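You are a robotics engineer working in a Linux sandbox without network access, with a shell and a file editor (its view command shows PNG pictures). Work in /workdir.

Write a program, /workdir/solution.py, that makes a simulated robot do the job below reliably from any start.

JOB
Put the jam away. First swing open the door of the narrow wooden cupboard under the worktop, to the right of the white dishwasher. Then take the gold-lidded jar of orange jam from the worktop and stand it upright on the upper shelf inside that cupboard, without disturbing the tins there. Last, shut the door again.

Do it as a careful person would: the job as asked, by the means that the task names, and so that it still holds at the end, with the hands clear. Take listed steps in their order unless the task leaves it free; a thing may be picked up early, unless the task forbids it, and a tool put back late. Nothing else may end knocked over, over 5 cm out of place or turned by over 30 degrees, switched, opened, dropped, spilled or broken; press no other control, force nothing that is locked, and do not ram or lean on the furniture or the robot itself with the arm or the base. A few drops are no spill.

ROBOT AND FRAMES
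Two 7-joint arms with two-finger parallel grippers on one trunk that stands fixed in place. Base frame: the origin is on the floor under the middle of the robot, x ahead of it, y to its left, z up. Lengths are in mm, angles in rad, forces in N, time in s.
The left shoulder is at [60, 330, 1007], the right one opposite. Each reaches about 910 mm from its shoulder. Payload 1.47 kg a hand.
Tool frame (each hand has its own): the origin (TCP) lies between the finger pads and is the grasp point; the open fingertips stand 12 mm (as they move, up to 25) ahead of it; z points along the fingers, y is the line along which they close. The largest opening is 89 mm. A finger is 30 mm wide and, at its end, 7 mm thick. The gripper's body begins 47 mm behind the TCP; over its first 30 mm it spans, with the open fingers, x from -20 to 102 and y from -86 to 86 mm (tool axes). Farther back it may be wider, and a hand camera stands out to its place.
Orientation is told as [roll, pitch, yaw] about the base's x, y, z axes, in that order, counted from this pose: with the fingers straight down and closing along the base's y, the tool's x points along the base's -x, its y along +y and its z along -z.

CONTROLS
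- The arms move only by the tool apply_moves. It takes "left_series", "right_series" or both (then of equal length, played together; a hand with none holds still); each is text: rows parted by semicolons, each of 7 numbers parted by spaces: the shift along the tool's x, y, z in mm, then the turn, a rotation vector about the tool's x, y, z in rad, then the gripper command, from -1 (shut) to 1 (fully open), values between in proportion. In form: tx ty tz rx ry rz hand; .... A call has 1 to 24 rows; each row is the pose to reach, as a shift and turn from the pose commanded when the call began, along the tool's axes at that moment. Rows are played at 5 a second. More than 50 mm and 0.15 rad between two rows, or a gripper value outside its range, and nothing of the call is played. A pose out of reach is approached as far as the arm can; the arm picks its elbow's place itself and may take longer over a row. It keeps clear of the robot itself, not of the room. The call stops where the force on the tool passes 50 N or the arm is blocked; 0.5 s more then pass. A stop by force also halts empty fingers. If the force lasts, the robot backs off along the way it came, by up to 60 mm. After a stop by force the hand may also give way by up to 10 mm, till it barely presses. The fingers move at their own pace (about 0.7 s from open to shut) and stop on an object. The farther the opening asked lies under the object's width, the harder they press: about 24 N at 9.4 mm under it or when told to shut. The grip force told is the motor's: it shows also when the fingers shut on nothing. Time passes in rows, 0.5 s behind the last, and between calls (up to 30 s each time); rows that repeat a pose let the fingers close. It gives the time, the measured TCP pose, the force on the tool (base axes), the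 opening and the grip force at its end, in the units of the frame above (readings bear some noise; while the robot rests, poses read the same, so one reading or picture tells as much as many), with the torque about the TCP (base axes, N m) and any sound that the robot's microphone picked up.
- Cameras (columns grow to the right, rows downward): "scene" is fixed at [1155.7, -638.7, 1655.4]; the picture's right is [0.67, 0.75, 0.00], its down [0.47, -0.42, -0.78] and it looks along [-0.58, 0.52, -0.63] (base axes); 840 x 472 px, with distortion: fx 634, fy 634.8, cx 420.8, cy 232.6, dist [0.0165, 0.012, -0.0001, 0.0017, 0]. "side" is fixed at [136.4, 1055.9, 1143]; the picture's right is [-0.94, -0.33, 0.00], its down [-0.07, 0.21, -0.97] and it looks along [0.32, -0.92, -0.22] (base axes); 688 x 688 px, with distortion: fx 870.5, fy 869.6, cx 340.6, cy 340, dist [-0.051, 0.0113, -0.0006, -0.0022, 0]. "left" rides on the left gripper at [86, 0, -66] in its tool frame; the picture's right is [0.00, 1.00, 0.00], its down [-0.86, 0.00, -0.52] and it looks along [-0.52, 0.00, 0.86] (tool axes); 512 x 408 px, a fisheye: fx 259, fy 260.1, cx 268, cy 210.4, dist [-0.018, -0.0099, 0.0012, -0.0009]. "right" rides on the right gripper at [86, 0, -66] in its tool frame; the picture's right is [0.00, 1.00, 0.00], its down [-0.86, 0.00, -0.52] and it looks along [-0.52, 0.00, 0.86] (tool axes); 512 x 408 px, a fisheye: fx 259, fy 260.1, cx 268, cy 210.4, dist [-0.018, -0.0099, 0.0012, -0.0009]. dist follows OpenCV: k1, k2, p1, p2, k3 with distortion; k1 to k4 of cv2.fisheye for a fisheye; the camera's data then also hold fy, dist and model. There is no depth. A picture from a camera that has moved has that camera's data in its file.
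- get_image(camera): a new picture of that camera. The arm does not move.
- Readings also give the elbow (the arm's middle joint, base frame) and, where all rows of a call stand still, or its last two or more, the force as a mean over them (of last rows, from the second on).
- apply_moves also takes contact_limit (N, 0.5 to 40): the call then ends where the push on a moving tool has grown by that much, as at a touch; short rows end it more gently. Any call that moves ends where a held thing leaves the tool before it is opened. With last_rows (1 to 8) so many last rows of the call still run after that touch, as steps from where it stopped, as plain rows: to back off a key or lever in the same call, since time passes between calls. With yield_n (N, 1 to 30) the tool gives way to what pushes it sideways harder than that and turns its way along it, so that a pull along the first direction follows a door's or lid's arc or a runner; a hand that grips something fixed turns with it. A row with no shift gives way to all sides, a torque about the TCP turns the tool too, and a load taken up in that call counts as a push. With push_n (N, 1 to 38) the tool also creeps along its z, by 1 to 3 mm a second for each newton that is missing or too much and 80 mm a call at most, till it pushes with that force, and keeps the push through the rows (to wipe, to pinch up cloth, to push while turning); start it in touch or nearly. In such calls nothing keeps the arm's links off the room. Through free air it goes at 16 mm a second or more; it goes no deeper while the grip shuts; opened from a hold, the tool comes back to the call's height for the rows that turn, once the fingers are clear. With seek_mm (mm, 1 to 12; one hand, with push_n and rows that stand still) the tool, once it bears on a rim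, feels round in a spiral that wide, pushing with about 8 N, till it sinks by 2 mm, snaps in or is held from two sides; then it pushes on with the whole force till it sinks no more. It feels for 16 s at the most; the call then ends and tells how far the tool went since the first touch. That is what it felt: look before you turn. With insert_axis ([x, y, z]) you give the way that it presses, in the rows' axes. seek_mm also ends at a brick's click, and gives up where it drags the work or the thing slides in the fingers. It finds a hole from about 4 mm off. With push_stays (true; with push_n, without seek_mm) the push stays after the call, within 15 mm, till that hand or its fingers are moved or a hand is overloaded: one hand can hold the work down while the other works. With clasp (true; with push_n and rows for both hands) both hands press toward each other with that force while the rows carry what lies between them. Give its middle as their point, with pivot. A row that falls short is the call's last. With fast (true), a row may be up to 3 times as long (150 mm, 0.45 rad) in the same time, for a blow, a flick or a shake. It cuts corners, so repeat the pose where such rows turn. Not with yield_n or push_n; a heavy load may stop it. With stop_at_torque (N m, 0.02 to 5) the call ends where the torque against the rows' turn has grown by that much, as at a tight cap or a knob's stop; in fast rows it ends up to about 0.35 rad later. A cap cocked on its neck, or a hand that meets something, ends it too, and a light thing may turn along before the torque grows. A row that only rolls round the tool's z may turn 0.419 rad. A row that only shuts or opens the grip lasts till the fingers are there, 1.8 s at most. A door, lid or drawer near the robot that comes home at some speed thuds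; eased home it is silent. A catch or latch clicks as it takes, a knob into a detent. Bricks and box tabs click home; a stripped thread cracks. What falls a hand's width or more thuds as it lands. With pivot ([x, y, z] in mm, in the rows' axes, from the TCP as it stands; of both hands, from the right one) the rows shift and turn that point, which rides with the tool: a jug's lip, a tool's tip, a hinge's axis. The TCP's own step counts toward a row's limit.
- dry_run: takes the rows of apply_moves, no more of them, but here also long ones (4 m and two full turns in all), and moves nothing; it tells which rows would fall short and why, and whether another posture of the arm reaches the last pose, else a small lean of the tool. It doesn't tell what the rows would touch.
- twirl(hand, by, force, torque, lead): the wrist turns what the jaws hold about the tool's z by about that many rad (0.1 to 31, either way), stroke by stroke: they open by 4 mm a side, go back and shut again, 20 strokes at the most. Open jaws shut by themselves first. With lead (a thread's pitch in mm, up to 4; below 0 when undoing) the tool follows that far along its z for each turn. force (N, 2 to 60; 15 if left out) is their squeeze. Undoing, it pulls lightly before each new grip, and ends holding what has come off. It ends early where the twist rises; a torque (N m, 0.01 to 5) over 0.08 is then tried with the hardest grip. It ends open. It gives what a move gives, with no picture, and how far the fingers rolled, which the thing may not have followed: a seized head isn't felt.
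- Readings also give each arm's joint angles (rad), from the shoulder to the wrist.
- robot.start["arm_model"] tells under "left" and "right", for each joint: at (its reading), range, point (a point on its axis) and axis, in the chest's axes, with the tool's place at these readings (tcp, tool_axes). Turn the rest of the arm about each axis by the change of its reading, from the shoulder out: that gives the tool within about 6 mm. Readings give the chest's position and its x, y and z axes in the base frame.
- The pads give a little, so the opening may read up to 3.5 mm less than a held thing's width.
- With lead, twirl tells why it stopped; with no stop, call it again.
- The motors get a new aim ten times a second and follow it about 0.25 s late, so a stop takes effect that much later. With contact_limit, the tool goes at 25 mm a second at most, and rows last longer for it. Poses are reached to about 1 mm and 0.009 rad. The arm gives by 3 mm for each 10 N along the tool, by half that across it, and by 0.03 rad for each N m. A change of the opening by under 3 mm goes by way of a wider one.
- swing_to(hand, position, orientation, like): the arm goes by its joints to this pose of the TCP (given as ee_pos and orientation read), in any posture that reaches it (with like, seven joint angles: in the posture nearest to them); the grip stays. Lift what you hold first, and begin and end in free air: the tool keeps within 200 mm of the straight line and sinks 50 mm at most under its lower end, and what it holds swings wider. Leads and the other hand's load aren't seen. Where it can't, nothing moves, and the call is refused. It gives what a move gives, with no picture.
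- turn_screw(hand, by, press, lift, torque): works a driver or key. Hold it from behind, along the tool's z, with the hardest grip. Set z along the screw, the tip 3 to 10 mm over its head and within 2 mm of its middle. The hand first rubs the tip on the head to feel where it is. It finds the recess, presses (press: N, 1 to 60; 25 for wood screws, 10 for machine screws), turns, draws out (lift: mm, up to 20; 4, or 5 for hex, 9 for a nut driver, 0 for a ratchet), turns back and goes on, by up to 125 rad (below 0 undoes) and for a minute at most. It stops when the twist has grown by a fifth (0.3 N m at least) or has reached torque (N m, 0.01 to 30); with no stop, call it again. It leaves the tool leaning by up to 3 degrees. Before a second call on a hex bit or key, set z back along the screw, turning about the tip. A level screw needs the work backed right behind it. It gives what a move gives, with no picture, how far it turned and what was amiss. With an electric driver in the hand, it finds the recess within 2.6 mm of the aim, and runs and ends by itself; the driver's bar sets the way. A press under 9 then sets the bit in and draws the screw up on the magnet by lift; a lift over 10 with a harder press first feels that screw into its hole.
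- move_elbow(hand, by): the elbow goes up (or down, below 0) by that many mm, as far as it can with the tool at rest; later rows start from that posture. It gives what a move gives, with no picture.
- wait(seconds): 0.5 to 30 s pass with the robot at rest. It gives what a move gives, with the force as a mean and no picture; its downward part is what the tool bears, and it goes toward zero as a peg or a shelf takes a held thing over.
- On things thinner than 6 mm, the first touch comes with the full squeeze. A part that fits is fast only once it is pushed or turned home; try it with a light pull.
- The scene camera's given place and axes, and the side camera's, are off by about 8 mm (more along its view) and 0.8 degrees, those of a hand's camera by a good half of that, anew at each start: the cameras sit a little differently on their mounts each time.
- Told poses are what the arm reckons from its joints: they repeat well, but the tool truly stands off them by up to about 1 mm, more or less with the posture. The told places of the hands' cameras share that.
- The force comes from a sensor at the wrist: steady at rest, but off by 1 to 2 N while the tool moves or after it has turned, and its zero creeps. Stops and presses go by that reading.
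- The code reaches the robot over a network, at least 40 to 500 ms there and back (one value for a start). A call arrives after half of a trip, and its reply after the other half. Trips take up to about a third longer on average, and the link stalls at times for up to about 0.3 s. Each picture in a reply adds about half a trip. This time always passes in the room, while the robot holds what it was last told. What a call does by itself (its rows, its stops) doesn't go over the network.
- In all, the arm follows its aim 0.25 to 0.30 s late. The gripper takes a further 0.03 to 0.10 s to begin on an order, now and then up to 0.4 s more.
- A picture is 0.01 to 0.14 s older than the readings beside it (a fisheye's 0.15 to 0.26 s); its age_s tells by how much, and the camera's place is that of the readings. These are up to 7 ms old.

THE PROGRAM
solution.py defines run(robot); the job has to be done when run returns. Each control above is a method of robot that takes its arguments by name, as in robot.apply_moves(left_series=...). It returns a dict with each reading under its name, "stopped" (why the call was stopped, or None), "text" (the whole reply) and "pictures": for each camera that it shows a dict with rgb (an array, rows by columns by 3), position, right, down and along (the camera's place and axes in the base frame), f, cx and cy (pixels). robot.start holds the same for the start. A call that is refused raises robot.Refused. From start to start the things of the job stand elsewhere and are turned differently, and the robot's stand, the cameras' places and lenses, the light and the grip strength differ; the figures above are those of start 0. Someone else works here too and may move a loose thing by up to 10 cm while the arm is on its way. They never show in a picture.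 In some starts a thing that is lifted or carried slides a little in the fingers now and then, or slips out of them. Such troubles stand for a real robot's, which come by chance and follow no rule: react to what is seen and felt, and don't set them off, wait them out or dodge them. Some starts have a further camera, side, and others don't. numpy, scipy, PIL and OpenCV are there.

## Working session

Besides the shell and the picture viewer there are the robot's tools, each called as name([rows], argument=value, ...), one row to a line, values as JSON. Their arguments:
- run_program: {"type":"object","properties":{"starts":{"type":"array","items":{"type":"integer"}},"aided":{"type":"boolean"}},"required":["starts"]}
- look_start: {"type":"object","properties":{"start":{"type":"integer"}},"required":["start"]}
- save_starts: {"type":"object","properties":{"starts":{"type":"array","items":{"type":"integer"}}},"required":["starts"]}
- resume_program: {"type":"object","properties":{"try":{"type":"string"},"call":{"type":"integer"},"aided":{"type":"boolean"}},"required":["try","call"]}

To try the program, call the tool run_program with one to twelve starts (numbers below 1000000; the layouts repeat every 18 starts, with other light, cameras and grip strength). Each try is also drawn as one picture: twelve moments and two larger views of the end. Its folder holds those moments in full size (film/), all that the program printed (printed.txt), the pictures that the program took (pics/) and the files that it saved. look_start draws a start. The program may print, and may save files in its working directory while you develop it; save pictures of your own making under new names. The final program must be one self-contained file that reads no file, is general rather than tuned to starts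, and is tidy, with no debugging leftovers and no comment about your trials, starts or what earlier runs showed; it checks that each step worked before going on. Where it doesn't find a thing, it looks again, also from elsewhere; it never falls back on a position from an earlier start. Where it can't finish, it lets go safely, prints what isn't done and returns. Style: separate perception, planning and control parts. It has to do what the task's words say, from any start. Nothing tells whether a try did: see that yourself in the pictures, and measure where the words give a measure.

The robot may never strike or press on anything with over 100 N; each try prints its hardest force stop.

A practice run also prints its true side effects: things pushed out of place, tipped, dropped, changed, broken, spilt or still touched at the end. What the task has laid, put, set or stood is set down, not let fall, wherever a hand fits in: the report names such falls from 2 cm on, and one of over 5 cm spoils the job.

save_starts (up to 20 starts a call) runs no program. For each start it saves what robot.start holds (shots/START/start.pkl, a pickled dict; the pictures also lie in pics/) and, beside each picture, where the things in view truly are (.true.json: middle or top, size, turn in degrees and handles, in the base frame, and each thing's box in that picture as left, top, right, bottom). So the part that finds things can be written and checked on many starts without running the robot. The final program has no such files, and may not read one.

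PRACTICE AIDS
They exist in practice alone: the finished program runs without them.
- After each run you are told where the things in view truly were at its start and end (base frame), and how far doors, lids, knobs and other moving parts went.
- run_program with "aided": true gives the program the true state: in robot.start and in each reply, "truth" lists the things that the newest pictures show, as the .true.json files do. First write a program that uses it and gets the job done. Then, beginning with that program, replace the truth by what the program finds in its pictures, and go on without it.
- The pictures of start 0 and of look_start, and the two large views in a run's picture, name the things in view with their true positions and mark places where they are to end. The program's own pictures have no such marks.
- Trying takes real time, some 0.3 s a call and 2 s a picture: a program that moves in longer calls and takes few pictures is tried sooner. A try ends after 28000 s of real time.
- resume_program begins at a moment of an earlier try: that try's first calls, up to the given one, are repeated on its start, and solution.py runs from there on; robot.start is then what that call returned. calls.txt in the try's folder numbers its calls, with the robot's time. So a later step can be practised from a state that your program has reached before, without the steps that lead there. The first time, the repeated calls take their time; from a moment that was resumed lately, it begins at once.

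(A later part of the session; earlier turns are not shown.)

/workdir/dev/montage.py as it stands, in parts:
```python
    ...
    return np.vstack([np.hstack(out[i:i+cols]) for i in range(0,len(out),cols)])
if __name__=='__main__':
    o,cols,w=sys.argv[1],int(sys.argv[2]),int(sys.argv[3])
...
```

View /workdir/dev/m_scene.png

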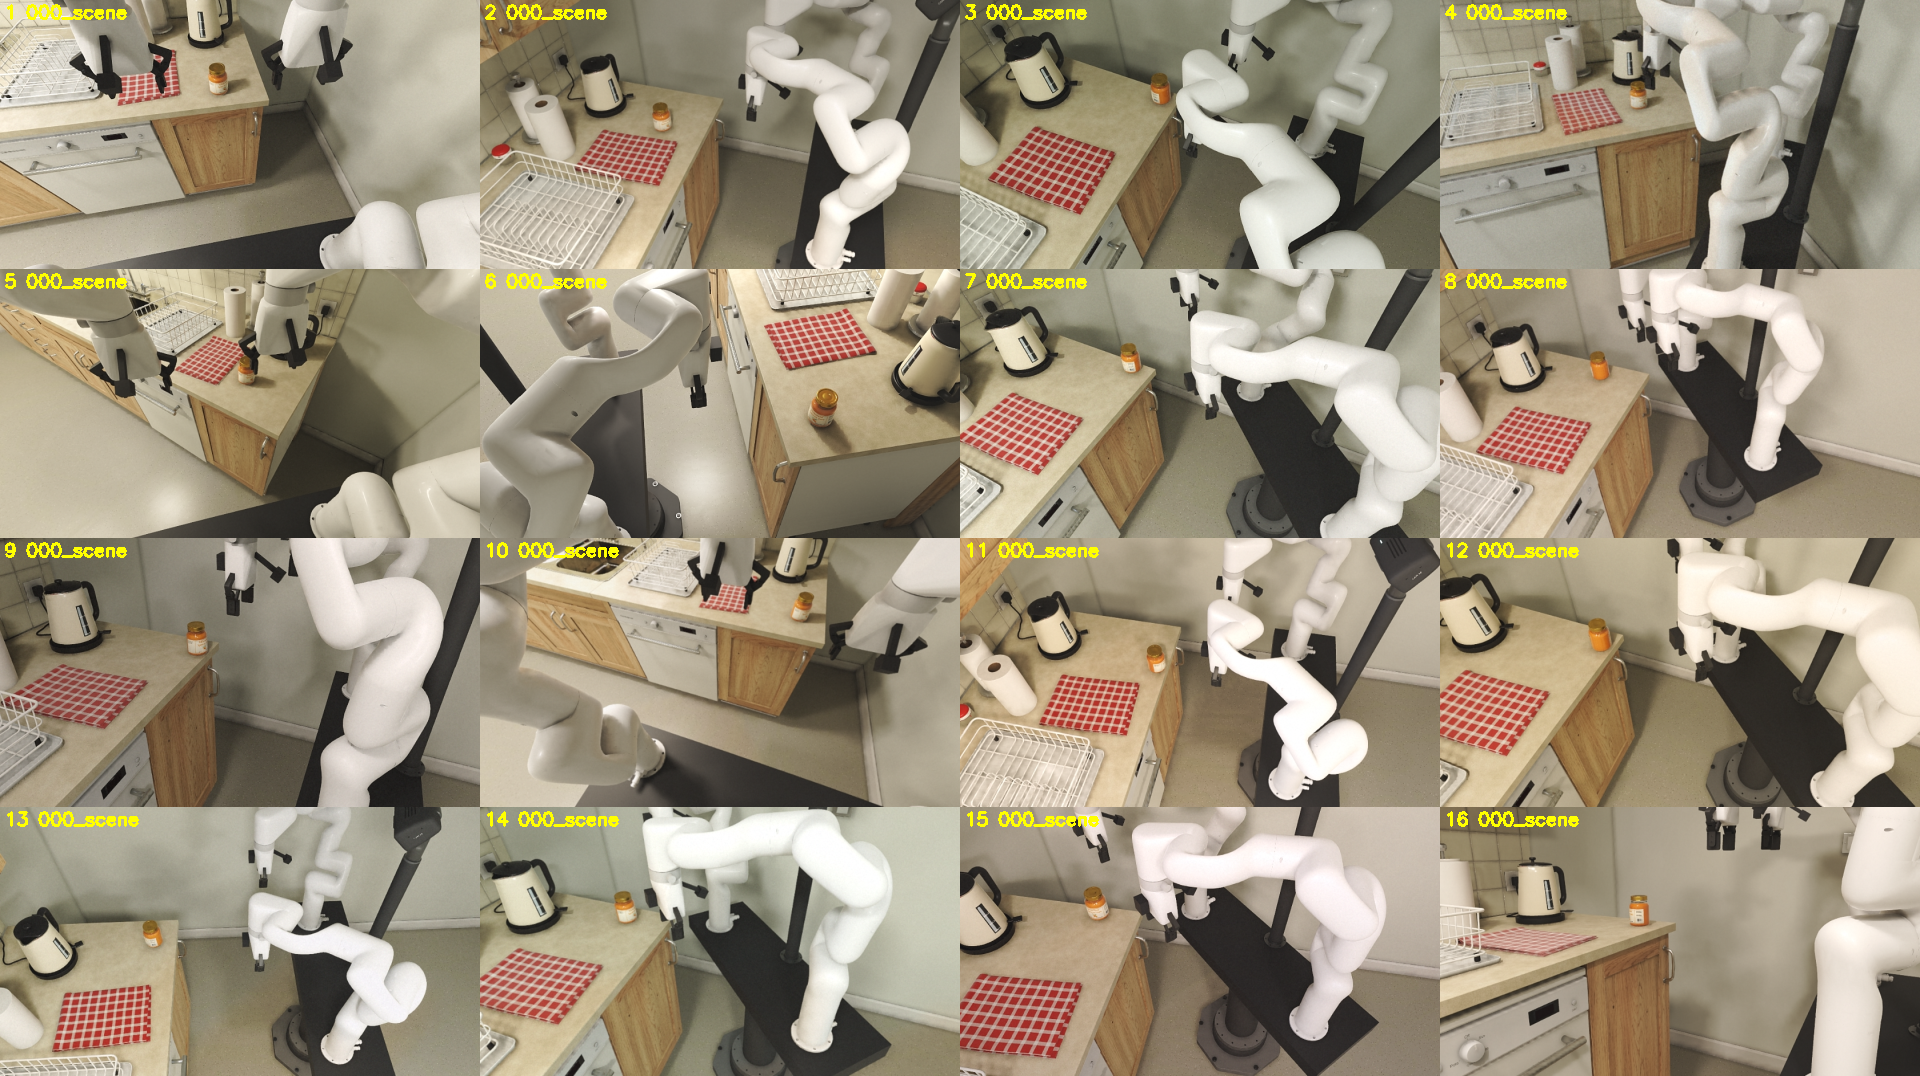

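View /workdir/dev/m_right.png

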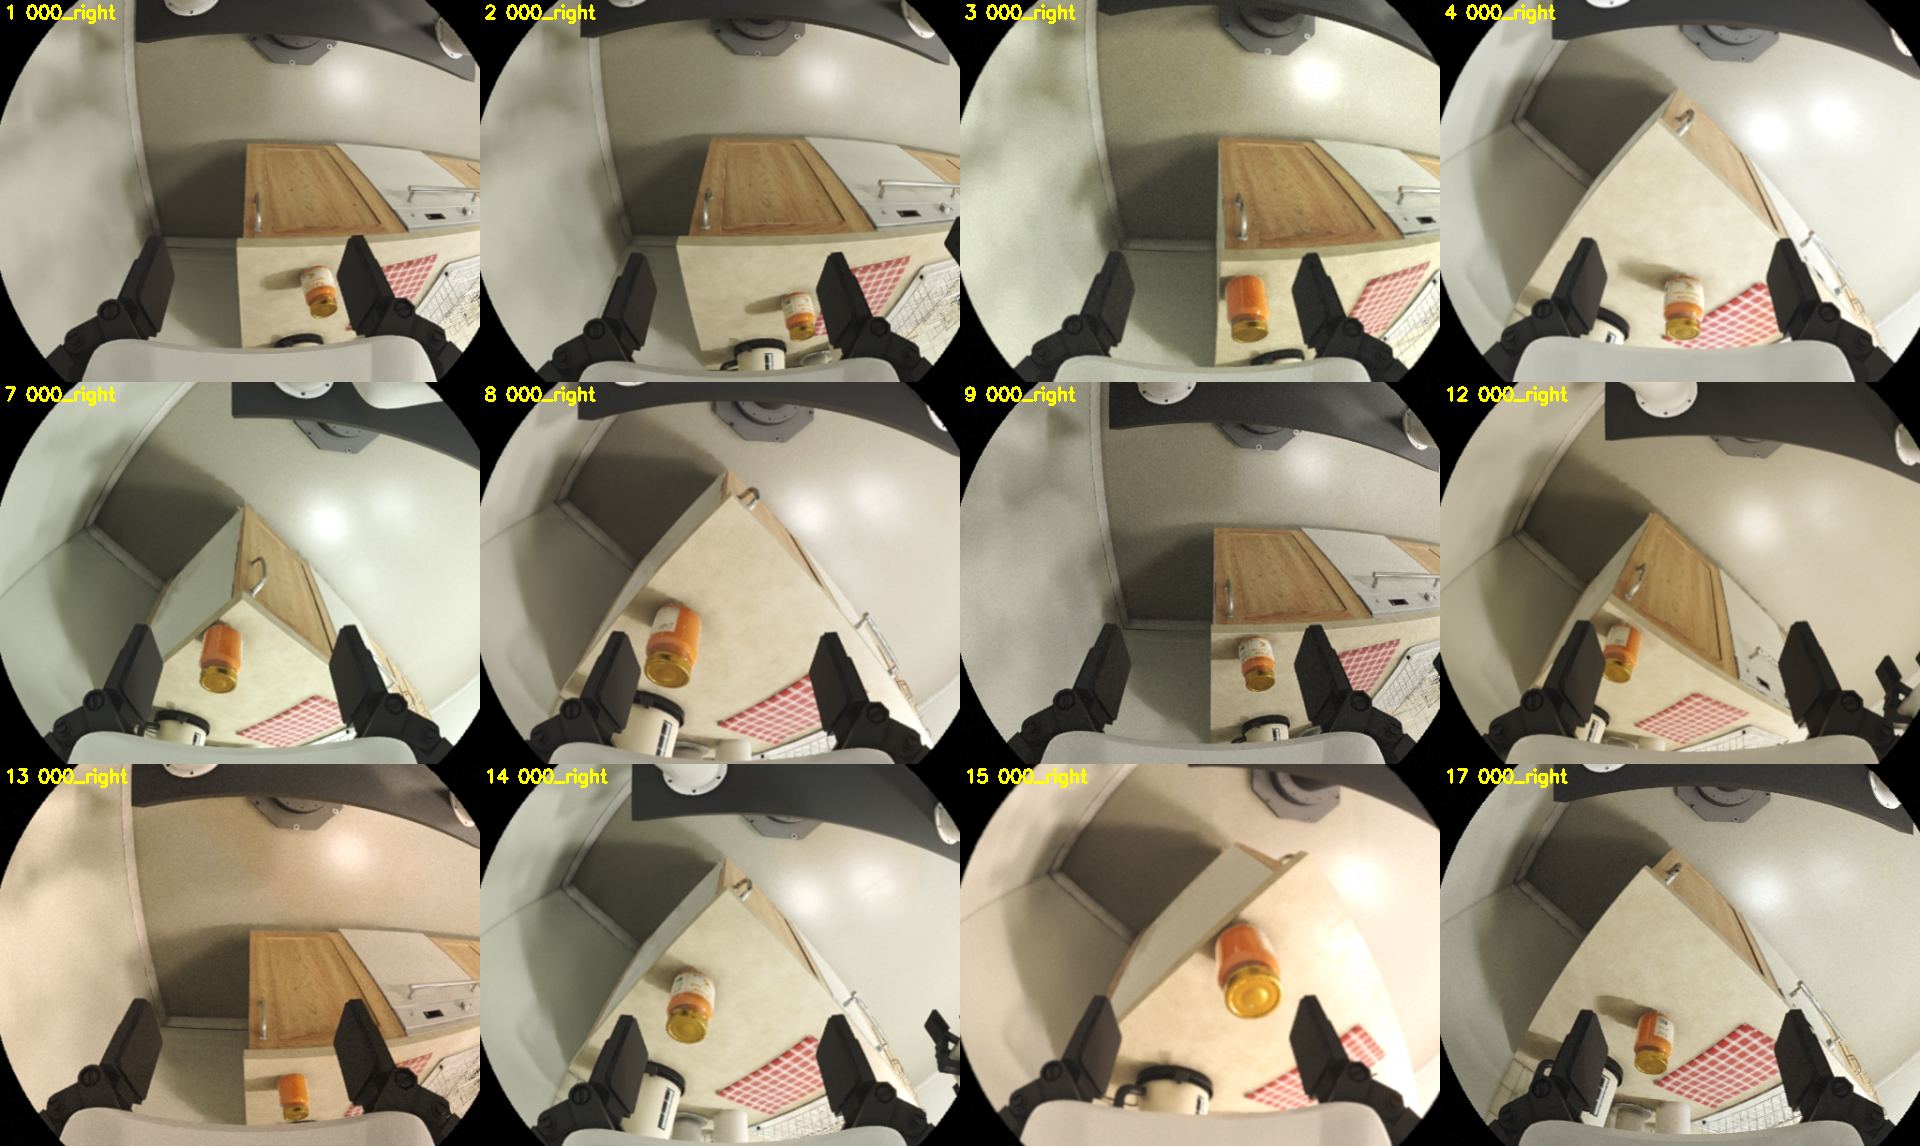

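```bash
cd /workdir && cat > dev/common.py <<'E'
import pickle,json,glob,numpy as np,cv2
from scipy.spatial.transform import Rotation as Rot
np.set_printoptions(precision=2,suppress=True,linewidth=160)
def load(i): return pickle.load(open(f'/workdir/shots/{i}/start.pkl','rb'))
def truth(i):
    seen={}
    for f in glob.glob(f'/workdir/shots/{i}/pics/*.true.json'):
        for t in json.load(open(f))['things']: seen[t['name']]=t
    return seen
def kframe(i):
    t=truth(i)['end cupboard door']
    p=np.array(t['pivot']);h=np.array(t['handles'][0]);d=h-p
    yaw=np.arctan2(d[1],d[0])-np.arctan2(-412,-40)
    yaw=np.radians(round(np.degrees(yaw)/5)*5)
    return p[0],p[1],yaw
def Kd(c):
    return np.array([[c['f'],0,c['cx']],[0,c.get('fy',c['f']),c['cy']],[0,0,1.]]),np.array(c.get('dist',[0,0,0,0,0]),float)
def axes(c): return np.array([c['right'],c['down'],c['along']],float)
def rays(c,px):
    K,d=Kd(c);px=np.array(px,float).reshape(-1,1,2)
    n=(cv2.fisheye.undistortPoints(px,K,d) if c.get('model')=='fisheye' else cv2.undistortPoints(px,K,d)).reshape(-1,2)
    r=np.c_[n,np.ones(len(n))]@axes(c)
    return r/np.linalg.norm(r,axis=1)[:,None]
def onplane(c,px,ax,val):
    r=rays(c,px);p=np.array(c['position'])
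    return p+r*((val-p[ax])/r[:,ax])[:,None]
def proj(c,P):
    K,d=Kd(c);Q=(np.array(P,float).reshape(-1,3)-np.array(c['position']))@axes(c).T
    if c.get('model')=='fisheye':
        r=np.hypot(Q[:,0],Q[:,1])+1e-9;t=np.arctan2(r,Q[:,2]);t2=t*t
        td=t*(1+t2*(d[0]+t2*(d[1]+t2*(d[2]+t2*d[3]))))
        return np.c_[K[0,0]*td*Q[:,0]/r+K[0,2],K[1,1]*td*Q[:,1]/r+K[1,2]]
    return cv2.projectPoints(Q,np.zeros(3),np.zeros(3),K,d)[0].reshape(-1,2)
def tri(obs):
    A=np.zeros((3,3));b=np.zeros(3)
    for c,px in obs:
        r=rays(c,[px])[0];M=np.eye(3)-np.outer(r,r);A+=M;b+=M@np.array(c['position'])
    return np.linalg.solve(A,b)
def pic(path):
    c=json.load(open(path.replace('.png','.json')));c['rgb']=cv2.imread(path)[:,:,::-1].copy();return c
E
cd dev; python3 -c "
from common import *
s=load(0);c=s['pictures']['scene']
print(onplane(c,[(97,238),(158,310),(479,148),(190,255),(419,149),(283,168)],2,740))
print(onplane(c,[(161,331),(480,166)],0,140))
print(onplane(c,[(419,323),(600,470),(838,50)],2,900))
c=s['pictures']['right']
print(onplane(c,[(177,266),(143,40),(270,268)],2,0))
c=s['pictures']['side']
print(onplane(c,[(365,52),(365,86),(386,20),(452,20),(390,118),(448,118),(503,84),(415,176)],1,110.6)-s['left_ee_pos'])
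for i in range(18):
    x,y,a=kframe(i);R=Rot.from_euler('z',a).as_matrix();j=np.array(truth(i)['apricot jam jar']['centre'])
    print(i,np.degrees(a),(R.T@-np.array([x,y,0]))[:2],(R.T@(j-[x,y,0]))[:2],load(i)['right_joint angles'],load(i)['left_joint angles'], load(i)['pictures']['right']['rgb'].shape,load(i)['pictures']['right']['f'])
"
```

```text
[[-167.89 -445.18  740.  ]
 [ 141.48 -438.28  740.  ]
 [ 136.22  484.    740.  ]
 [  27.19 -314.89  740.  ]
 [  30.02  357.18  740.  ]
 [-137.04   26.34  740.  ]]
[[ 140.   -446.48  683.41]
 [ 140.    489.05  681.01]]
[[ 626.75 -171.53  900.  ]
 [ 974.07 -167.11  900.  ]
 [ 628.92 1445.39  900.  ]]
[[1383.99 -791.73    0.  ]
 [  39.9  -777.22    0.  ]
 [1379.65 -183.32    0.  ]]
[[ 61.43   0.   115.73]
 [ 61.28   0.    79.72]
 [ 37.85   0.   148.25]
 [-34.42   0.   145.47]
 [ 32.36   0.    45.18]
 [-32.43   0.    44.83]
 [-90.28   0.    79.34]
 [  3.06   0.   -17.25]]
0 0.0 [-665. -275.] [ 156. -419.] [1.185, -0.656, -0.48, 2.117, -0.284, 1.621, -2.363] [0.792, -0.304, -0.15, 1.899, -0.045, 1.543, -2.491] (408, 512, 3) 259.0
1 0.0 [-615. -225.] [  67. -276.] [1.168, -0.565, -0.436, 1.813, -0.237, 1.841, -2.414] [0.997, -0.3, -0.323, 1.667, -0.096, 1.759, -2.47] (408, 512, 3) 259.0
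2 0.0 [-615. -225.] [ 160. -195.] [1.033, -0.319, -0.346, 1.759, -0.108, 1.682, -2.449] [0.757, -0.295, -0.124, 1.838, -0.037, 1.597, -2.505] (408, 512, 3) 259.0
3 0.0 [-615. -226.] [  41. -413.] [1.449, -0.756, -0.759, 2.03, -0.497, 1.693, -2.37] [0.628, -0.209, 0.033, 1.852, 0.007, 1.501, -2.482] (408, 512, 3) 259.0
4 -45.0 [-415.07 -525.38] [ 172.53 -219.2 ] [1.14, -0.609, -0.443, 2.079, -0.258, 1.62, -2.389] [0.827, -0.229, -0.188, 1.552, -0.044, 1.815, -2.508] (408, 512, 3) 259.0
5 -45.0 [-415.07 -525.38] [ 163.34 -211.42] [1.241, -0.508, -0.485, 1.778, -0.236, 1.815, -2.389] [0.937, -0.325, -0.274, 1.803, -0.089, 1.656, -2.473] (408, 512, 3) 259.0
6 0.0 [-615. -225.] [ 104. -328.] [1.147, -0.415, -0.431, 1.695, -0.176, 1.824, -2.438] [0.948, -0.295, -0.274, 1.78, -0.079, 1.646, -2.463] (408, 512, 3) 259.0
7 -45.0 [-664.68 -475.18] [  63.64 -422.85] [-1.054, -0.707, 0.387, 2.042, 0.255, 1.761, 2.438] [0.78, 0.08, 0.079, 1.597, -0.007, 1.464, -2.283] (408, 512, 3) 259.0
8 -45.0 [-364.87 -575.58] [ 165.46 -383.25] [1.049, -0.499, -0.384, 2.037, -0.18, 1.569, -2.435] [0.649, -0.305, -0.077, 1.648, -0.024, 1.799, -2.571] (408, 512, 3) 259.0
9 0.0 [-615. -226.] [  15. -362.] [1.173, -0.661, -0.422, 1.833, -0.269, 1.915, -2.403] [0.616, -0.148, 0.045, 1.567, 0.005, 1.721, -2.482] (408, 512, 3) 259.0
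10 0.0 [-665. -275.] [ 112. -344.] [1.079, -0.515, -0.405, 2.012, -0.195, 1.609, -2.426] [1.019, -0.326, -0.347, 1.625, -0.112, 1.822, -2.48] (408, 512, 3) 259.0
11 0.0 [-615. -225.] [  18. -219.] [1.07, -0.419, -0.384, 1.89, -0.154, 1.644, -2.436] [1.068, -0.489, -0.387, 1.909, -0.178, 1.686, -2.443] (408, 512, 3) 259.0
12 -45.0 [-664.68 -475.18] [  20.51 -378.3 ] [1.147, -0.84, -0.377, 1.937, -0.304, 1.99, -2.381] [0.607, -0.01, 0.168, 1.541, 0.002, 1.611, -2.367] (408, 512, 3) 259.0
13 0.0 [-715. -225.] [  68. -340.] [1.126, -0.681, -0.424, 2.012, -0.267, 1.759, -2.403] [0.726, -0.386, -0.127, 2.002, -0.047, 1.52, -2.534] (408, 512, 3) 259.0
14 -45.0 [-415.07 -475.88] [ 135.76 -380.42] [1.127, -0.812, -0.396, 2.009, -0.297, 1.89, -2.391] [0.658, -0.169, 0.037, 1.874, 0.005, 1.436, -2.447] (408, 512, 3) 259.0
15 -45.0 [-464.57 -475.88] [ 124.45 -421.44] [-0.972, -0.534, 0.487, 2.039, 0.241, 1.587, 2.601] [0.675, 0.002, 0.119, 1.587, -0.002, 1.553, -2.347] (408, 512, 3) 259.0
16 0.0 [-715. -225.] [  70. -359.] [1.208, -0.604, -0.464, 1.902, -0.264, 1.784, -2.381] [0.705, -0.213, -0.059, 1.677, -0.012, 1.677, -2.494] (408, 512, 3) 259.0
17 -45.0 [-415.07 -525.38] [ 193.04 -246.78] [1.175, -0.445, -0.45, 1.799, -0.19, 1.744, -2.414] [0.675, -0.171, -0.028, 1.55, -0.003, 1.761, -2.498] (408, 512, 3) 259.0
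```

View /workdir/dev/m_side.png

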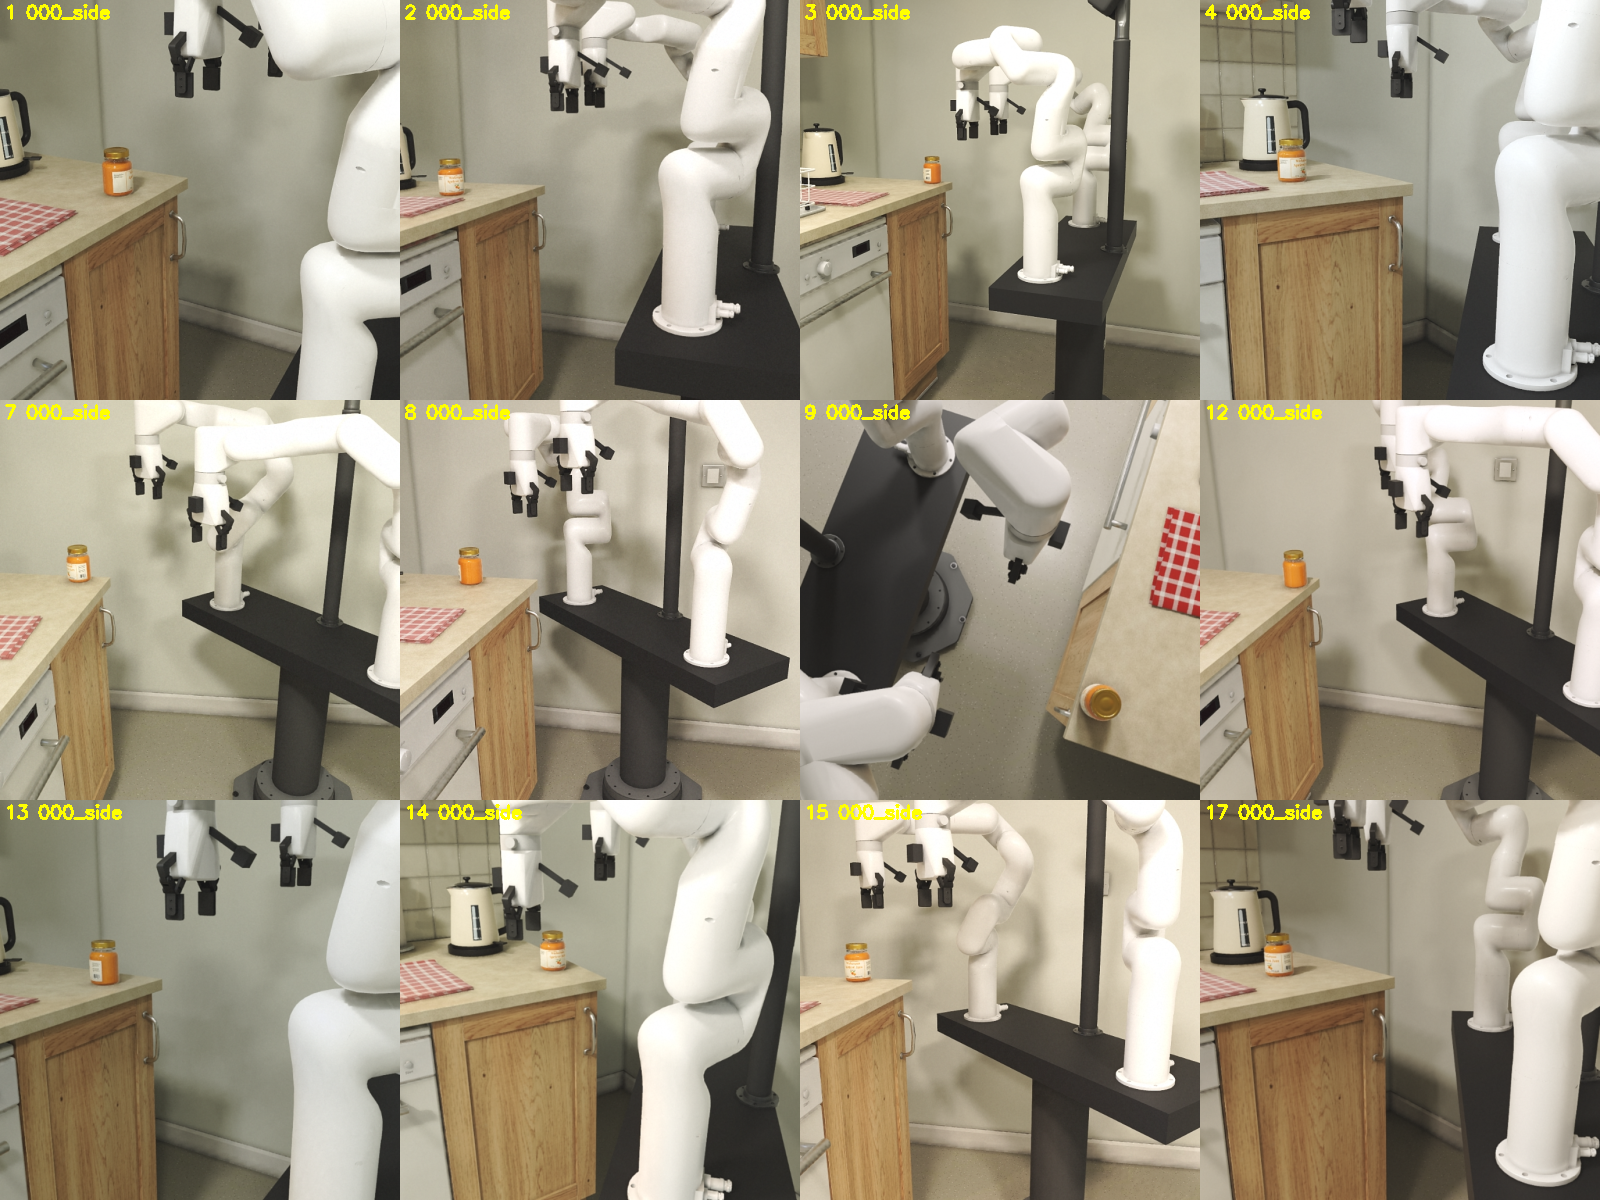

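```bash
cd /workdir/dev && cat > rect.py <<'E'
from common import *
def warp(c,P):
    px=proj(c,P.reshape(-1,3)).reshape(P.shape[:2]+(2,)).astype(np.float32)
    im=cv2.remap(c['rgb'].astype(np.float32),px[...,0],px[...,1],cv2.INTER_LINEAR,borderValue=(np.nan,)*3)
    z=(P-np.array(c['position']))@np.array(c['along'])
    im[z<0]=np.nan
    return im
def grid(o,a,b,na,nb):
    return np.array(o,float)+np.arange(na)[None,:,None]*np.array(a,float)+np.arange(nb)[:,None,None]*np.array(b,float)
def ticks(im,a0,da,b0,db,step=50):
    im=np.ascontiguousarray(np.nan_to_num(im).clip(0,255).astype(np.uint8)[:,:,::-1])
    for k in range(im.shape[1]):
        v=a0+k*da
        if abs(v%step)<1e-6: cv2.line(im,(k,0),(k,6),(255,0,255));cv2.putText(im,str(int(v)),(k-12,18),0,0.35,(255,0,255))
    for k in range(im.shape[0]):
        v=b0+k*db
        if abs(v%step)<1e-6: cv2.line(im,(0,k),(6,k),(255,0,255));cv2.putText(im,str(int(v)),(8,k+4),0,0.35,(255,0,255))
    return im
if __name__=='__main__':
  A=[];B=[];C=[]
  for i in range(18):
    s=load(i);x,y,a=kframe(i);R=Rot.from_euler('z',a).as_matrix();o=np.array([x,y,0])
    for n,c in s['pictures'].items():
        if n in('left','right'): A.append(warp(c,grid([300,600,740],[0,-1,0],[-1,0,0],1200,300)))
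        B.append(warp(c,grid([650,100,900],[0,-1,0],[-1,0,0],600,750)@R.T+o))
        if (R.T@(c['position']-o))[0]<-200: C.append(warp(c,grid([0,100,950],[0,-1,0],[0,0,-1],600,850)@R.T+o))
  A=ticks(np.nanmedian(A,0),600,-1,300,-1);B=ticks(np.nanmedian(B,0),100,-1,650,-1);C=ticks(np.nanmedian(C,0),100,-1,950,-1)
  cv2.imwrite('o.png',np.vstack([A,np.hstack([np.vstack([B,np.zeros((100,600,3),np.uint8)]),C])]))
E
python3 rect.py 2>/dev/null
```

```text
(no output)
```

View /workdir/dev/o.png

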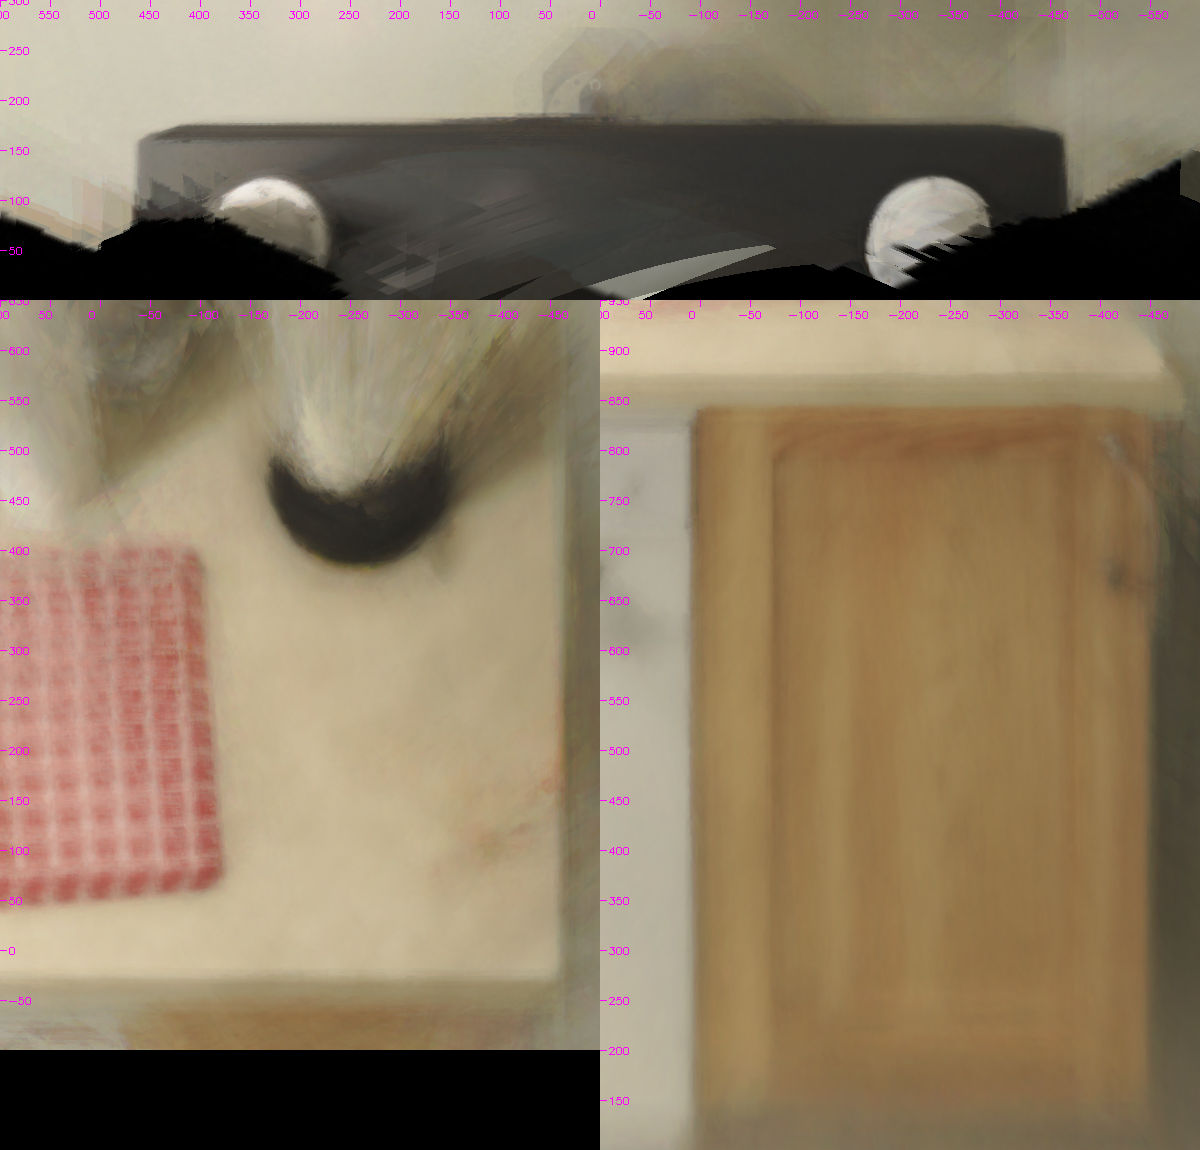

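```bash
cd /workdir && cat > dev/lib0.py <<'E'
import numpy as np, cv2, pickle
from scipy.spatial.transform import Rotation as Rot
np.set_printoptions(precision=2,suppress=True,linewidth=200)
R0=np.diag([-1.,1,-1])
def Rz(a): return Rot.from_euler('z',a).as_matrix()
def tool(yaw,pitch,flip=False):
    # yaw of approach, pitch below horizontal (deg)
    R=Rz(np.radians(yaw))@Rot.from_euler('y',np.radians(pitch-90)).as_matrix()@R0
    return R@Rz(np.pi) if flip else R
class Arm:
    def __init__(s,robot,hand):
        s.r=robot;s.h=hand;s.last=robot.start;s.g=1.;s.sync()
    def meas(s):
        return np.array(s.last[s.h+'_ee_pos']),Rot.from_euler('xyz',s.last[s.h+'_orientation']).as_matrix()@R0
    def sync(s): s.p,s.R=s.meas()
    def text(s,poses,g):
        return '; '.join(' '.join('%.4f'%v for v in [*(s.R.T@(p-s.p)),*Rot.from_matrix(s.R.T@R).as_rotvec(),g]) for p,R in poses)
    def rep(s,tag=''):
        l=s.last;h=s.h;p,R=s.meas()
        print(tag,h,'t',l['time'],'p',p,'err',p-s.p,np.round(Rot.from_matrix(R@s.R.T).as_rotvec(),3).tolist(),'F',l[h+'_wrist_force'],'T',l[h+'_torque'],'op',l[h+'_opening'],l[h+'_gripper_force'],'q',l[h+'_joint angles'],'el',l[h+'_elbow'],l['stopped'],l.get('sound'),[t.get('now') for t in l.get('truth',[]) if 'door' in t['name']],list(l['pictures']))
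    def path(s,way,g=None,step=35,turn=0.12,**kw):
        if g is not None: s.g=g
        poses=[];p0,Ra=s.p,s.R
        for p,R in way:
            p=np.array(p,float);rv=Rot.from_matrix(Ra.T@R).as_rotvec()
            n=int(max(1,np.ceil(np.linalg.norm(p-p0)/step),np.ceil(np.linalg.norm(rv)/turn)))
            poses+=[(p0+(p-p0)*k/n,Ra@Rot.from_rotvec(rv*k/n).as_matrix()) for k in range(1,n+1)]
            p0,Ra=p,R
        while poses:
            part,poses=poses[:24],poses[24:]
            s.last=s.r.apply_moves(**{s.h+'_series':s.text(part,s.g)},**kw)
            s.p,s.R=part[-1];s.rep()
            if s.last['stopped'] or 'yield_n' in kw:
                print(s.last['text']);s.sync()
                if s.last['stopped']: return False
        return True
    def go(s,p,R=None,**kw): return s.path([(p,s.R if R is None else R)],**kw)
    def grip(s,g): return s.path([(s.p,s.R)],g=g)
def kitchen(robot):
    t=[t for t in robot.start['truth'] if t['name']=='end cupboard door'][0]
    p=np.array(t['pivot']);d=np.array(t['handles'][0])-p
    yaw=round(np.degrees(np.arctan2(d[1],d[0])-np.arctan2(-412,-40))/5)*5
    return np.array([p[0],p[1],0.]),yaw
E
cat dev/lib0.py > solution.py; cat >> solution.py <<'E'
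def run(robot):
    print([k for k in dir(robot) if not k.startswith('_')])
    o,yaw=kitchen(robot)
    K=lambda *p:o+Rz(np.radians(yaw))@np.array(p,float)
    D=lambda th,*p:o+Rz(np.radians(yaw-th))@np.array(p,float)
    a=Arm(robot,'right');l=Arm(robot,'left')
    l.go([380,450,1200])
    print(l.last['text'],[k for k in l.last])
    a.go(K(-200,-412,850),tool(yaw,45),g=0.2)
    a.go(K(-100,-412,760))
    a.go(K(-44,-412,745),step=10)
    a.grip(-1)
    way=[(D(th,-44,-412,745),tool(yaw-th*0.5,45)) for th in range(5,95,5)]
    d=robot.dry_run(right_series=a.text(way,-1));print(d)
    for th in (2,4,8,15,25,35,45,55):
        if not a.go(D(th,-44,-412,745),tool(yaw-th*0.5,45),step=10): break
    a.grip(0)
    a.go(a.p-a.R[:,2]*70)
    robot.wait(seconds=3)
    a.go(K(-300,-400,900),tool(yaw,45),g=1)
    a.go(K(-200,-350,750),tool(yaw+10,45))
    a.go(K(-100,-300,700),tool(yaw+10,45))
    a.go(K(-100,-300,620),tool(yaw+10,30))
E
```

```text
(no output)
```

run_program(starts=[0], aided=true)

```text
start 0: the program ran to its end; ended at 39 s after 21 calls; force stops 3, the hardest at 60 N; side effects: end unit door1 is still touched; picture: runs/002_start0/film.png
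truly, at the start (base frame, mm): end cupboard door middle [674.0, 51.0, 509.0], turned to 0.0 degrees (shut 0.0, open 108.0); apricot jam jar middle [821.0, -144.0, 951.0], turned 13.0 degrees
truly, at the end (base frame, mm): end cupboard door middle [566.0, 74.0, 509.0], turned to 28.5 degrees (shut 0.0, open 108.0); apricot jam jar middle [821.0, -144.0, 951.0], turned 13.0 degrees; lid middle [821.0, -144.0, 999.0], turned 13.0 degrees
truly, parts that move: end cupboard door turns from 0 (shut) to 108 (open) degrees: 0 at the start, 0 to 55.3 on the way, 28.5 at the end; dishwasher start button slides from 0 (shut) to 2 (open) mm: -0 at the start, -0 to -0 on the way, -0 at the end
] stopped in row 2 (right hand): the force on the tool passed its limit at 50 N (the readings are from after the stop); the commanded pose is now the measured one None [28.6] []
time: 37.5
left_ee_pos: [380.0, 449.8, 1200.5]
left_orientation: [0.002, 0.0, 0.0]
left_wrist_force: [-0.3, -0.3, 0.0]
left_torque: [0.04, -0.05, 0.01]
left_opening: 88.8
left_gripper_force: 0.1
left_joint angles: [0.894, -0.614, -0.738, 1.689, -0.424, 1.902, -3.033]
left_elbow: [1.8, 458.9, 1268.8]
right_ee_pos: [459.7, -82.9, 798.9]
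right_orientation: [0.042, -0.81, 0.096]
right_wrist_force: [-0.1, -1.3, 0.9]
right_torque: [0.12, 0.08, 0.14]
right_opening: 88.8
right_gripper_force: 0.0
right_joint angles: [0.911, 0.201, -0.304, 2.461, -2.285, 0.379, -0.41]
right_elbow: [138.1, -255.1, 1283.7]
right joints allow a turn about the tool's z of: [3.491, -3.84]
chest position: [0.0, 0.0, 1006.8]
chest axes: [[1.0, 0.0, 0.0], [0.0, 1.0, 0.0], [0.0, 0.0, 1.0]]
stops so far: 2, the hardest at 60 N
stopped in row 2 (right hand): the force on the tool passed its limit at 50 N (the readings are from after the stop); the commanded pose is now the measured one
 right t 38.6 p [469.  -81.7 782.6] err [-96.  -56.7 162.6] [-0.011, 0.22, -0.045] F [-1.6, -3.4, 1.1] T [0.09, -0.12, 0.1] op 88.8 0.2 q [0.897, 0.272, -0.281, 2.428, -2.347, 0.417, -0.328] el [150.8, -238.9, 1276.0] stopped in row 3 (right hand): the force on the tool passed its limit at 50 N (the readings are from after the stop); the commanded pose is now the measured one None [28.5] []
time: 38.6
left_ee_pos: [380.0, 449.9, 1200.5]
left_orientation: [0.002, 0.0, 0.0]
left_wrist_force: [-0.2, -0.3, -0.1]
left_torque: [0.04, -0.04, 0.0]
left_opening: 88.8
left_gripper_force: 0.0
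left_joint angles: [0.894, -0.614, -0.738, 1.689, -0.424, 1.902, -3.033]
left_elbow: [1.8, 458.9, 1268.8]
right_ee_pos: [469.0, -81.7, 782.6]
right_orientation: [0.033, -0.828, 0.103]
right_wrist_force: [-1.6, -3.4, 1.1]
right_torque: [0.09, -0.12, 0.1]
right_opening: 88.8
right_gripper_force: 0.2
right_joint angles: [0.897, 0.272, -0.281, 2.428, -2.347, 0.417, -0.328]
right_elbow: [150.8, -238.9, 1276.0]
right joints allow a turn about the tool's z of: [3.491, -3.84]
chest position: [0.0, 0.0, 1006.8]
chest axes: [[1.0, 0.0, 0.0], [0.0, 1.0, 0.0], [0.0, 0.0, 1.0]]
stops so far: 3, the hardest at 60 N
stopped in row 3 (right hand): the force on the tool passed its limit at 50 N (the readings are from after the stop); the commanded pose is now the measured one
```

```bash
cd /workdir && ls runs/002_start0 runs/002_start0/pics; grep -v '^left_\|^right_\|^chest\|^time' runs/002_start0/printed.txt | cut -c1-700; cut -c1-150 runs/002_start0/calls.txt | head -5
```

```text
runs/002_start0:
calls.txt
film
film.png
pics
printed.txt
solution.py

runs/002_start0/pics:
000_left.json
000_left.png
000_right.json
000_right.png
000_scene.json
000_scene.png
000_side.json
000_side.png
['Refused', 'start']
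 left t 2.7 p [ 379.8  449.8 1200.1] err [-0.2 -0.2  0.1] [-0.004, 0.0, -0.002] F [0.1, -0.6, 0.3] T [0.08, 0.0, 0.01] op 88.8 0.1 q [0.897, -0.616, -0.74, 1.691, -0.424, 1.902, -3.033] el [2.0, 459.9, 1268.1] None None [0.0] []
left joints allow a turn about the tool's z of: [0.698, -6.283]
 right t 5.2 p [ 465.4 -137.5  850.1] err [ 0.4 -0.5  0.1] [0.001, 0.001, -0.004] F [-0.1, -1.3, 0.7] T [0.14, 0.06, 0.15] op 52.7 0.1 q [0.798, -0.031, -0.325, 2.578, -1.937, 0.361, -0.836] el [100.1, -313.1, 1300.8] None None [0.0] []
 right t 6.9 p [ 565.  -137.9  759.3] err [ 0.  -0.9 -0.7] [-0.001, 0.001, -0.004] F [-0.2, -1.2, 1.1] T [0.12, 0.09, 0.12] op 52.7 0.0 q [0.679, 0.489, -0.291, 2.155, -2.363, 0.276, -0.358] el [211.1, -226.9, 1242.0] None None [0.0] []
 right t 8.8 p [ 621.6 -137.5  744.9] err [ 0.6 -0.5 -0.1] [-0.001, 0.001, -0.004] F [0.0, -1.4, 1.3] T [0.15, 0.13, 0.14] op 52.7 0.1 q [0.595, 0.648, -0.276, 1.934, -2.361, 0.202, -0.384] el [248.0, -219.9, 1209.9] None None [0.0] []
 right t 10.3 p [ 621.3 -137.   744.8] err [ 0.3  0.  -0.2] [0.0, 0.001, -0.003] F [-0.1, 0.5, 1.0] T [0.19, -0.02, 0.11] op 10.7 23.9 q [0.595, 0.648, -0.272, 1.934, -2.363, 0.204, -0.38] el [248.0, -219.9, 1209.9] None None [0.0] []
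{'stopped': None, 'text': "right hand would fall short: row 12, 13, 14, 15, 16, 17, 18 (row 12: the arm would meet the robot's body; short by 8.0 mm and 0.017 rad; no clear posture reaches the last pose from here)", 'right hand would fall short': "row 12, 13, 14, 15, 16, 17, 18 (row 12: the arm would meet the robot's body; short by 8.0 mm and 0.017 rad; no clear posture reaches the last pose from here)", 'truth': [{'name': 'end cupboard door', 'centre': [674.0, 51.0, 509.0], 'handles': [[625.0, -137.0, 745.0]], 'moves': 'turns', 'axis': [0.0, 0.0, -1.0], 'pivot': [665.0, 275.0, 508.0], 'now': 0.0, 'shut_open': [0.0, 108.0]}, {'name': 'apricot jam jar', 'centre': [821.0, -144.0, 951.0], 'size
 right t 11.6 p [ 611.9 -135.8  744.6] err [ 5.25 -0.59 -0.4 ] [-0.0, -0.005, 0.001] F [9.8, 1.3, 0.7] T [0.14, 0.09, 0.16] op 10.7 24.2 q [0.641, 0.632, -0.302, 1.97, -2.36, 0.222, -0.351] el [240.1, -215.1, 1214.2] None None [1.3] []
 right t 12.7 p [ 596.6 -133.6  744.8] err [ 4.23 -0.67 -0.2 ] [-0.0, -0.004, -0.0] F [7.3, 1.4, 1.1] T [0.16, -0.06, 0.09] op 10.7 24.5 q [0.677, 0.602, -0.314, 2.028, -2.314, 0.25, -0.363] el [230.9, -213.0, 1220.0] None None [3.4] []
 right t 14.0 p [ 566.  -127.4  744.8] err [ 1.91 -0.53 -0.2 ] [-0.003, -0.005, -0.003] F [3.7, 0.6, 0.9] T [0.11, 0.15, 0.08] op 10.7 24.1 q [0.75, 0.546, -0.328, 2.133, -2.218, 0.311, -0.389] el [214.0, -210.0, 1231.2] None None [7.7] []
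 right t 15.9 p [ 516.4 -112.2  744.9] err [ 0.53 -0.63 -0.1 ] [-0.005, 0.001, 0.004] F [0.4, -1.5, 0.7] T [0.14, 0.01, 0.09] op 11.1 23.8 q [0.853, 0.468, -0.318, 2.272, -2.044, 0.405, -0.44] el [188.0, -208.1, 1246.0] None None [15.0] []
 right t 18.2 p [450.9 -80.9 744.8] err [-0.1 -1.1 -0.2] [-0.006, -0.002, -0.003] F [-0.2, -1.9, 1.7] T [-0.04, 0.32, 0.03] op 11.1 23.3 q [0.988, 0.4, -0.241, 2.386, -1.742, 0.565, -0.499] el [159.1, -202.2, 1257.0] None None [25.1] []
 right t 20.5 p [391.7 -38.  744.9] err [-0.94 -0.75 -0.1 ] [-0.007, 0.0, -0.001] F [-1.4, -3.7, 2.5] T [-0.01, 0.23, 0.07] op 11.5 24.2 q [1.138, 0.396, -0.162, 2.386, -1.435, 0.7, -0.541] el [135.0, -187.1, 1256.9] None None [35.2] []
 right t 22.8 p [342.1  13.6 744.7] err [-0.46 -1.18 -0.3 ] [-0.005, 0.004, -0.003] F [-1.5, -3.3, 1.8] T [-0.03, 0.3, -0.03] op 11.5 23.7 q [1.218, 0.457, -0.044, 2.267, -1.164, 0.855, -0.574] el [123.0, -164.9, 1247.0] None None [45.2] []
 right t 25.1 p [301.9  74.2 744.7] err [-0.37 -0.53 -0.3 ] [-0.006, 0.002, -0.002] F [-1.3, -2.5, 1.6] T [-0.03, 0.35, -0.03] op 11.5 24.3 q [1.286, 0.581, 0.044, 2.046, -0.965, 1.03, -0.595] el [115.0, -133.1, 1223.0] None None [55.3] []
 right t 26.5 p [302.5  74.5 744.8] err [ 0.23 -0.23 -0.2 ] [0.0, -0.004, -0.002] F [0.6, -1.3, 0.8] T [0.16, 0.16, 0.09] op 44.3 0.0 q [1.288, 0.579, 0.042, 2.047, -0.974, 1.025, -0.585] el [115.0, -133.1, 1223.0] None None [55.3] []
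 right t 27.8 p [258.2  96.6 794. ] err [-0.17 -0.98 -0.5 ] [0.0, -0.004, -0.002] F [0.3, -1.1, 1.0] T [0.16, 0.14, 0.08] op 44.3 0.0 q [1.34, 0.496, 0.11, 2.011, -0.871, 1.166, -0.634] el [96.9, -147.9, 1240.1] None None [55.3] []
 right t 33.8 p [ 365.1 -125.9  899.7] err [ 0.1 -0.9 -0.3] [-0.0, 0.002, 0.003] F [0.1, -1.2, 0.7] T [0.12, 0.08, 0.12] op 88.8 0.0 q [0.998, -0.501, -0.253, 2.875, -1.442, 0.618, -1.208] el [19.2, -418.1, 1288.2] None None [38.0] []
 right t 36.5 p [448.1 -87.6 806.7] err [-16.9 -12.6  56.7] [0.042, -0.014, -0.036] F [-1.2, -3.8, 1.5] T [0.1, 0.07, 0.1] op 84.4 0.0 q [0.915, 0.141, -0.312, 2.508, -2.293, 0.368, -0.419] el [127.8, -268.0, 1289.9] stopped in row 6 (right hand): the force on the tool passed its limit at 60 N (the readings are from after the stop); the commanded pose is now the measured one None [29.1] []
right joints allow a turn about the tool's z of: [3.491, -3.84]
stops so far: 1, the hardest at 60 N
stopped in row 6 (right hand): the force on the tool passed its limit at 60 N (the readings are from after the stop); the commanded pose is now the measured one
 right t 37.5 p [459.7 -82.9 798.9] err [-105.3  -57.9   98.9] [0.032, -0.02, -0.048] F [-0.1, -1.3, 0.9] T [0.12, 0.08, 0.14] op 88.8 0.0 q [0.911, 0.201, -0.304, 2.461, -2.285, 0.379, -0.41] el [138.1, -255.1, 1283.7] stopped in row 2 (right hand): the force on the tool passed its limit at 50 N (the readings are from after the stop); the commanded pose is now the measured one None [28.6] []
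right joints allow a turn about the tool's z of: [3.491, -3.84]
stops so far: 2, the hardest at 60 N
stopped in row 2 (right hand): the force on the tool passed its limit at 50 N (the readings are from after the stop); the commanded pose is now the measured one
 right t 38.6 p [469.  -81.7 782.6] err [-96.  -56.7 162.6] [-0.011, 0.22, -0.045] F [-1.6, -3.4, 1.1] T [0.09, -0.12, 0.1] op 88.8 0.2 q [0.897, 0.272, -0.281, 2.428, -2.347, 0.417, -0.328] el [150.8, -238.9, 1276.0] stopped in row 3 (right hand): the force on the tool passed its limit at 50 N (the readings are from after the stop); the commanded pose is now the measured one None [28.5] []
right joints allow a turn about the tool's z of: [3.491, -3.84]
stops so far: 3, the hardest at 60 N
stopped in row 3 (right hand): the force on the tool passed its limit at 50 N (the readings are from after the stop); the commanded pose is now the measured one
1 2.7 s apply_moves
2 5.2 s apply_moves
3 6.9 s apply_moves
4 8.8 s apply_moves
5 10.3 s apply_moves
```

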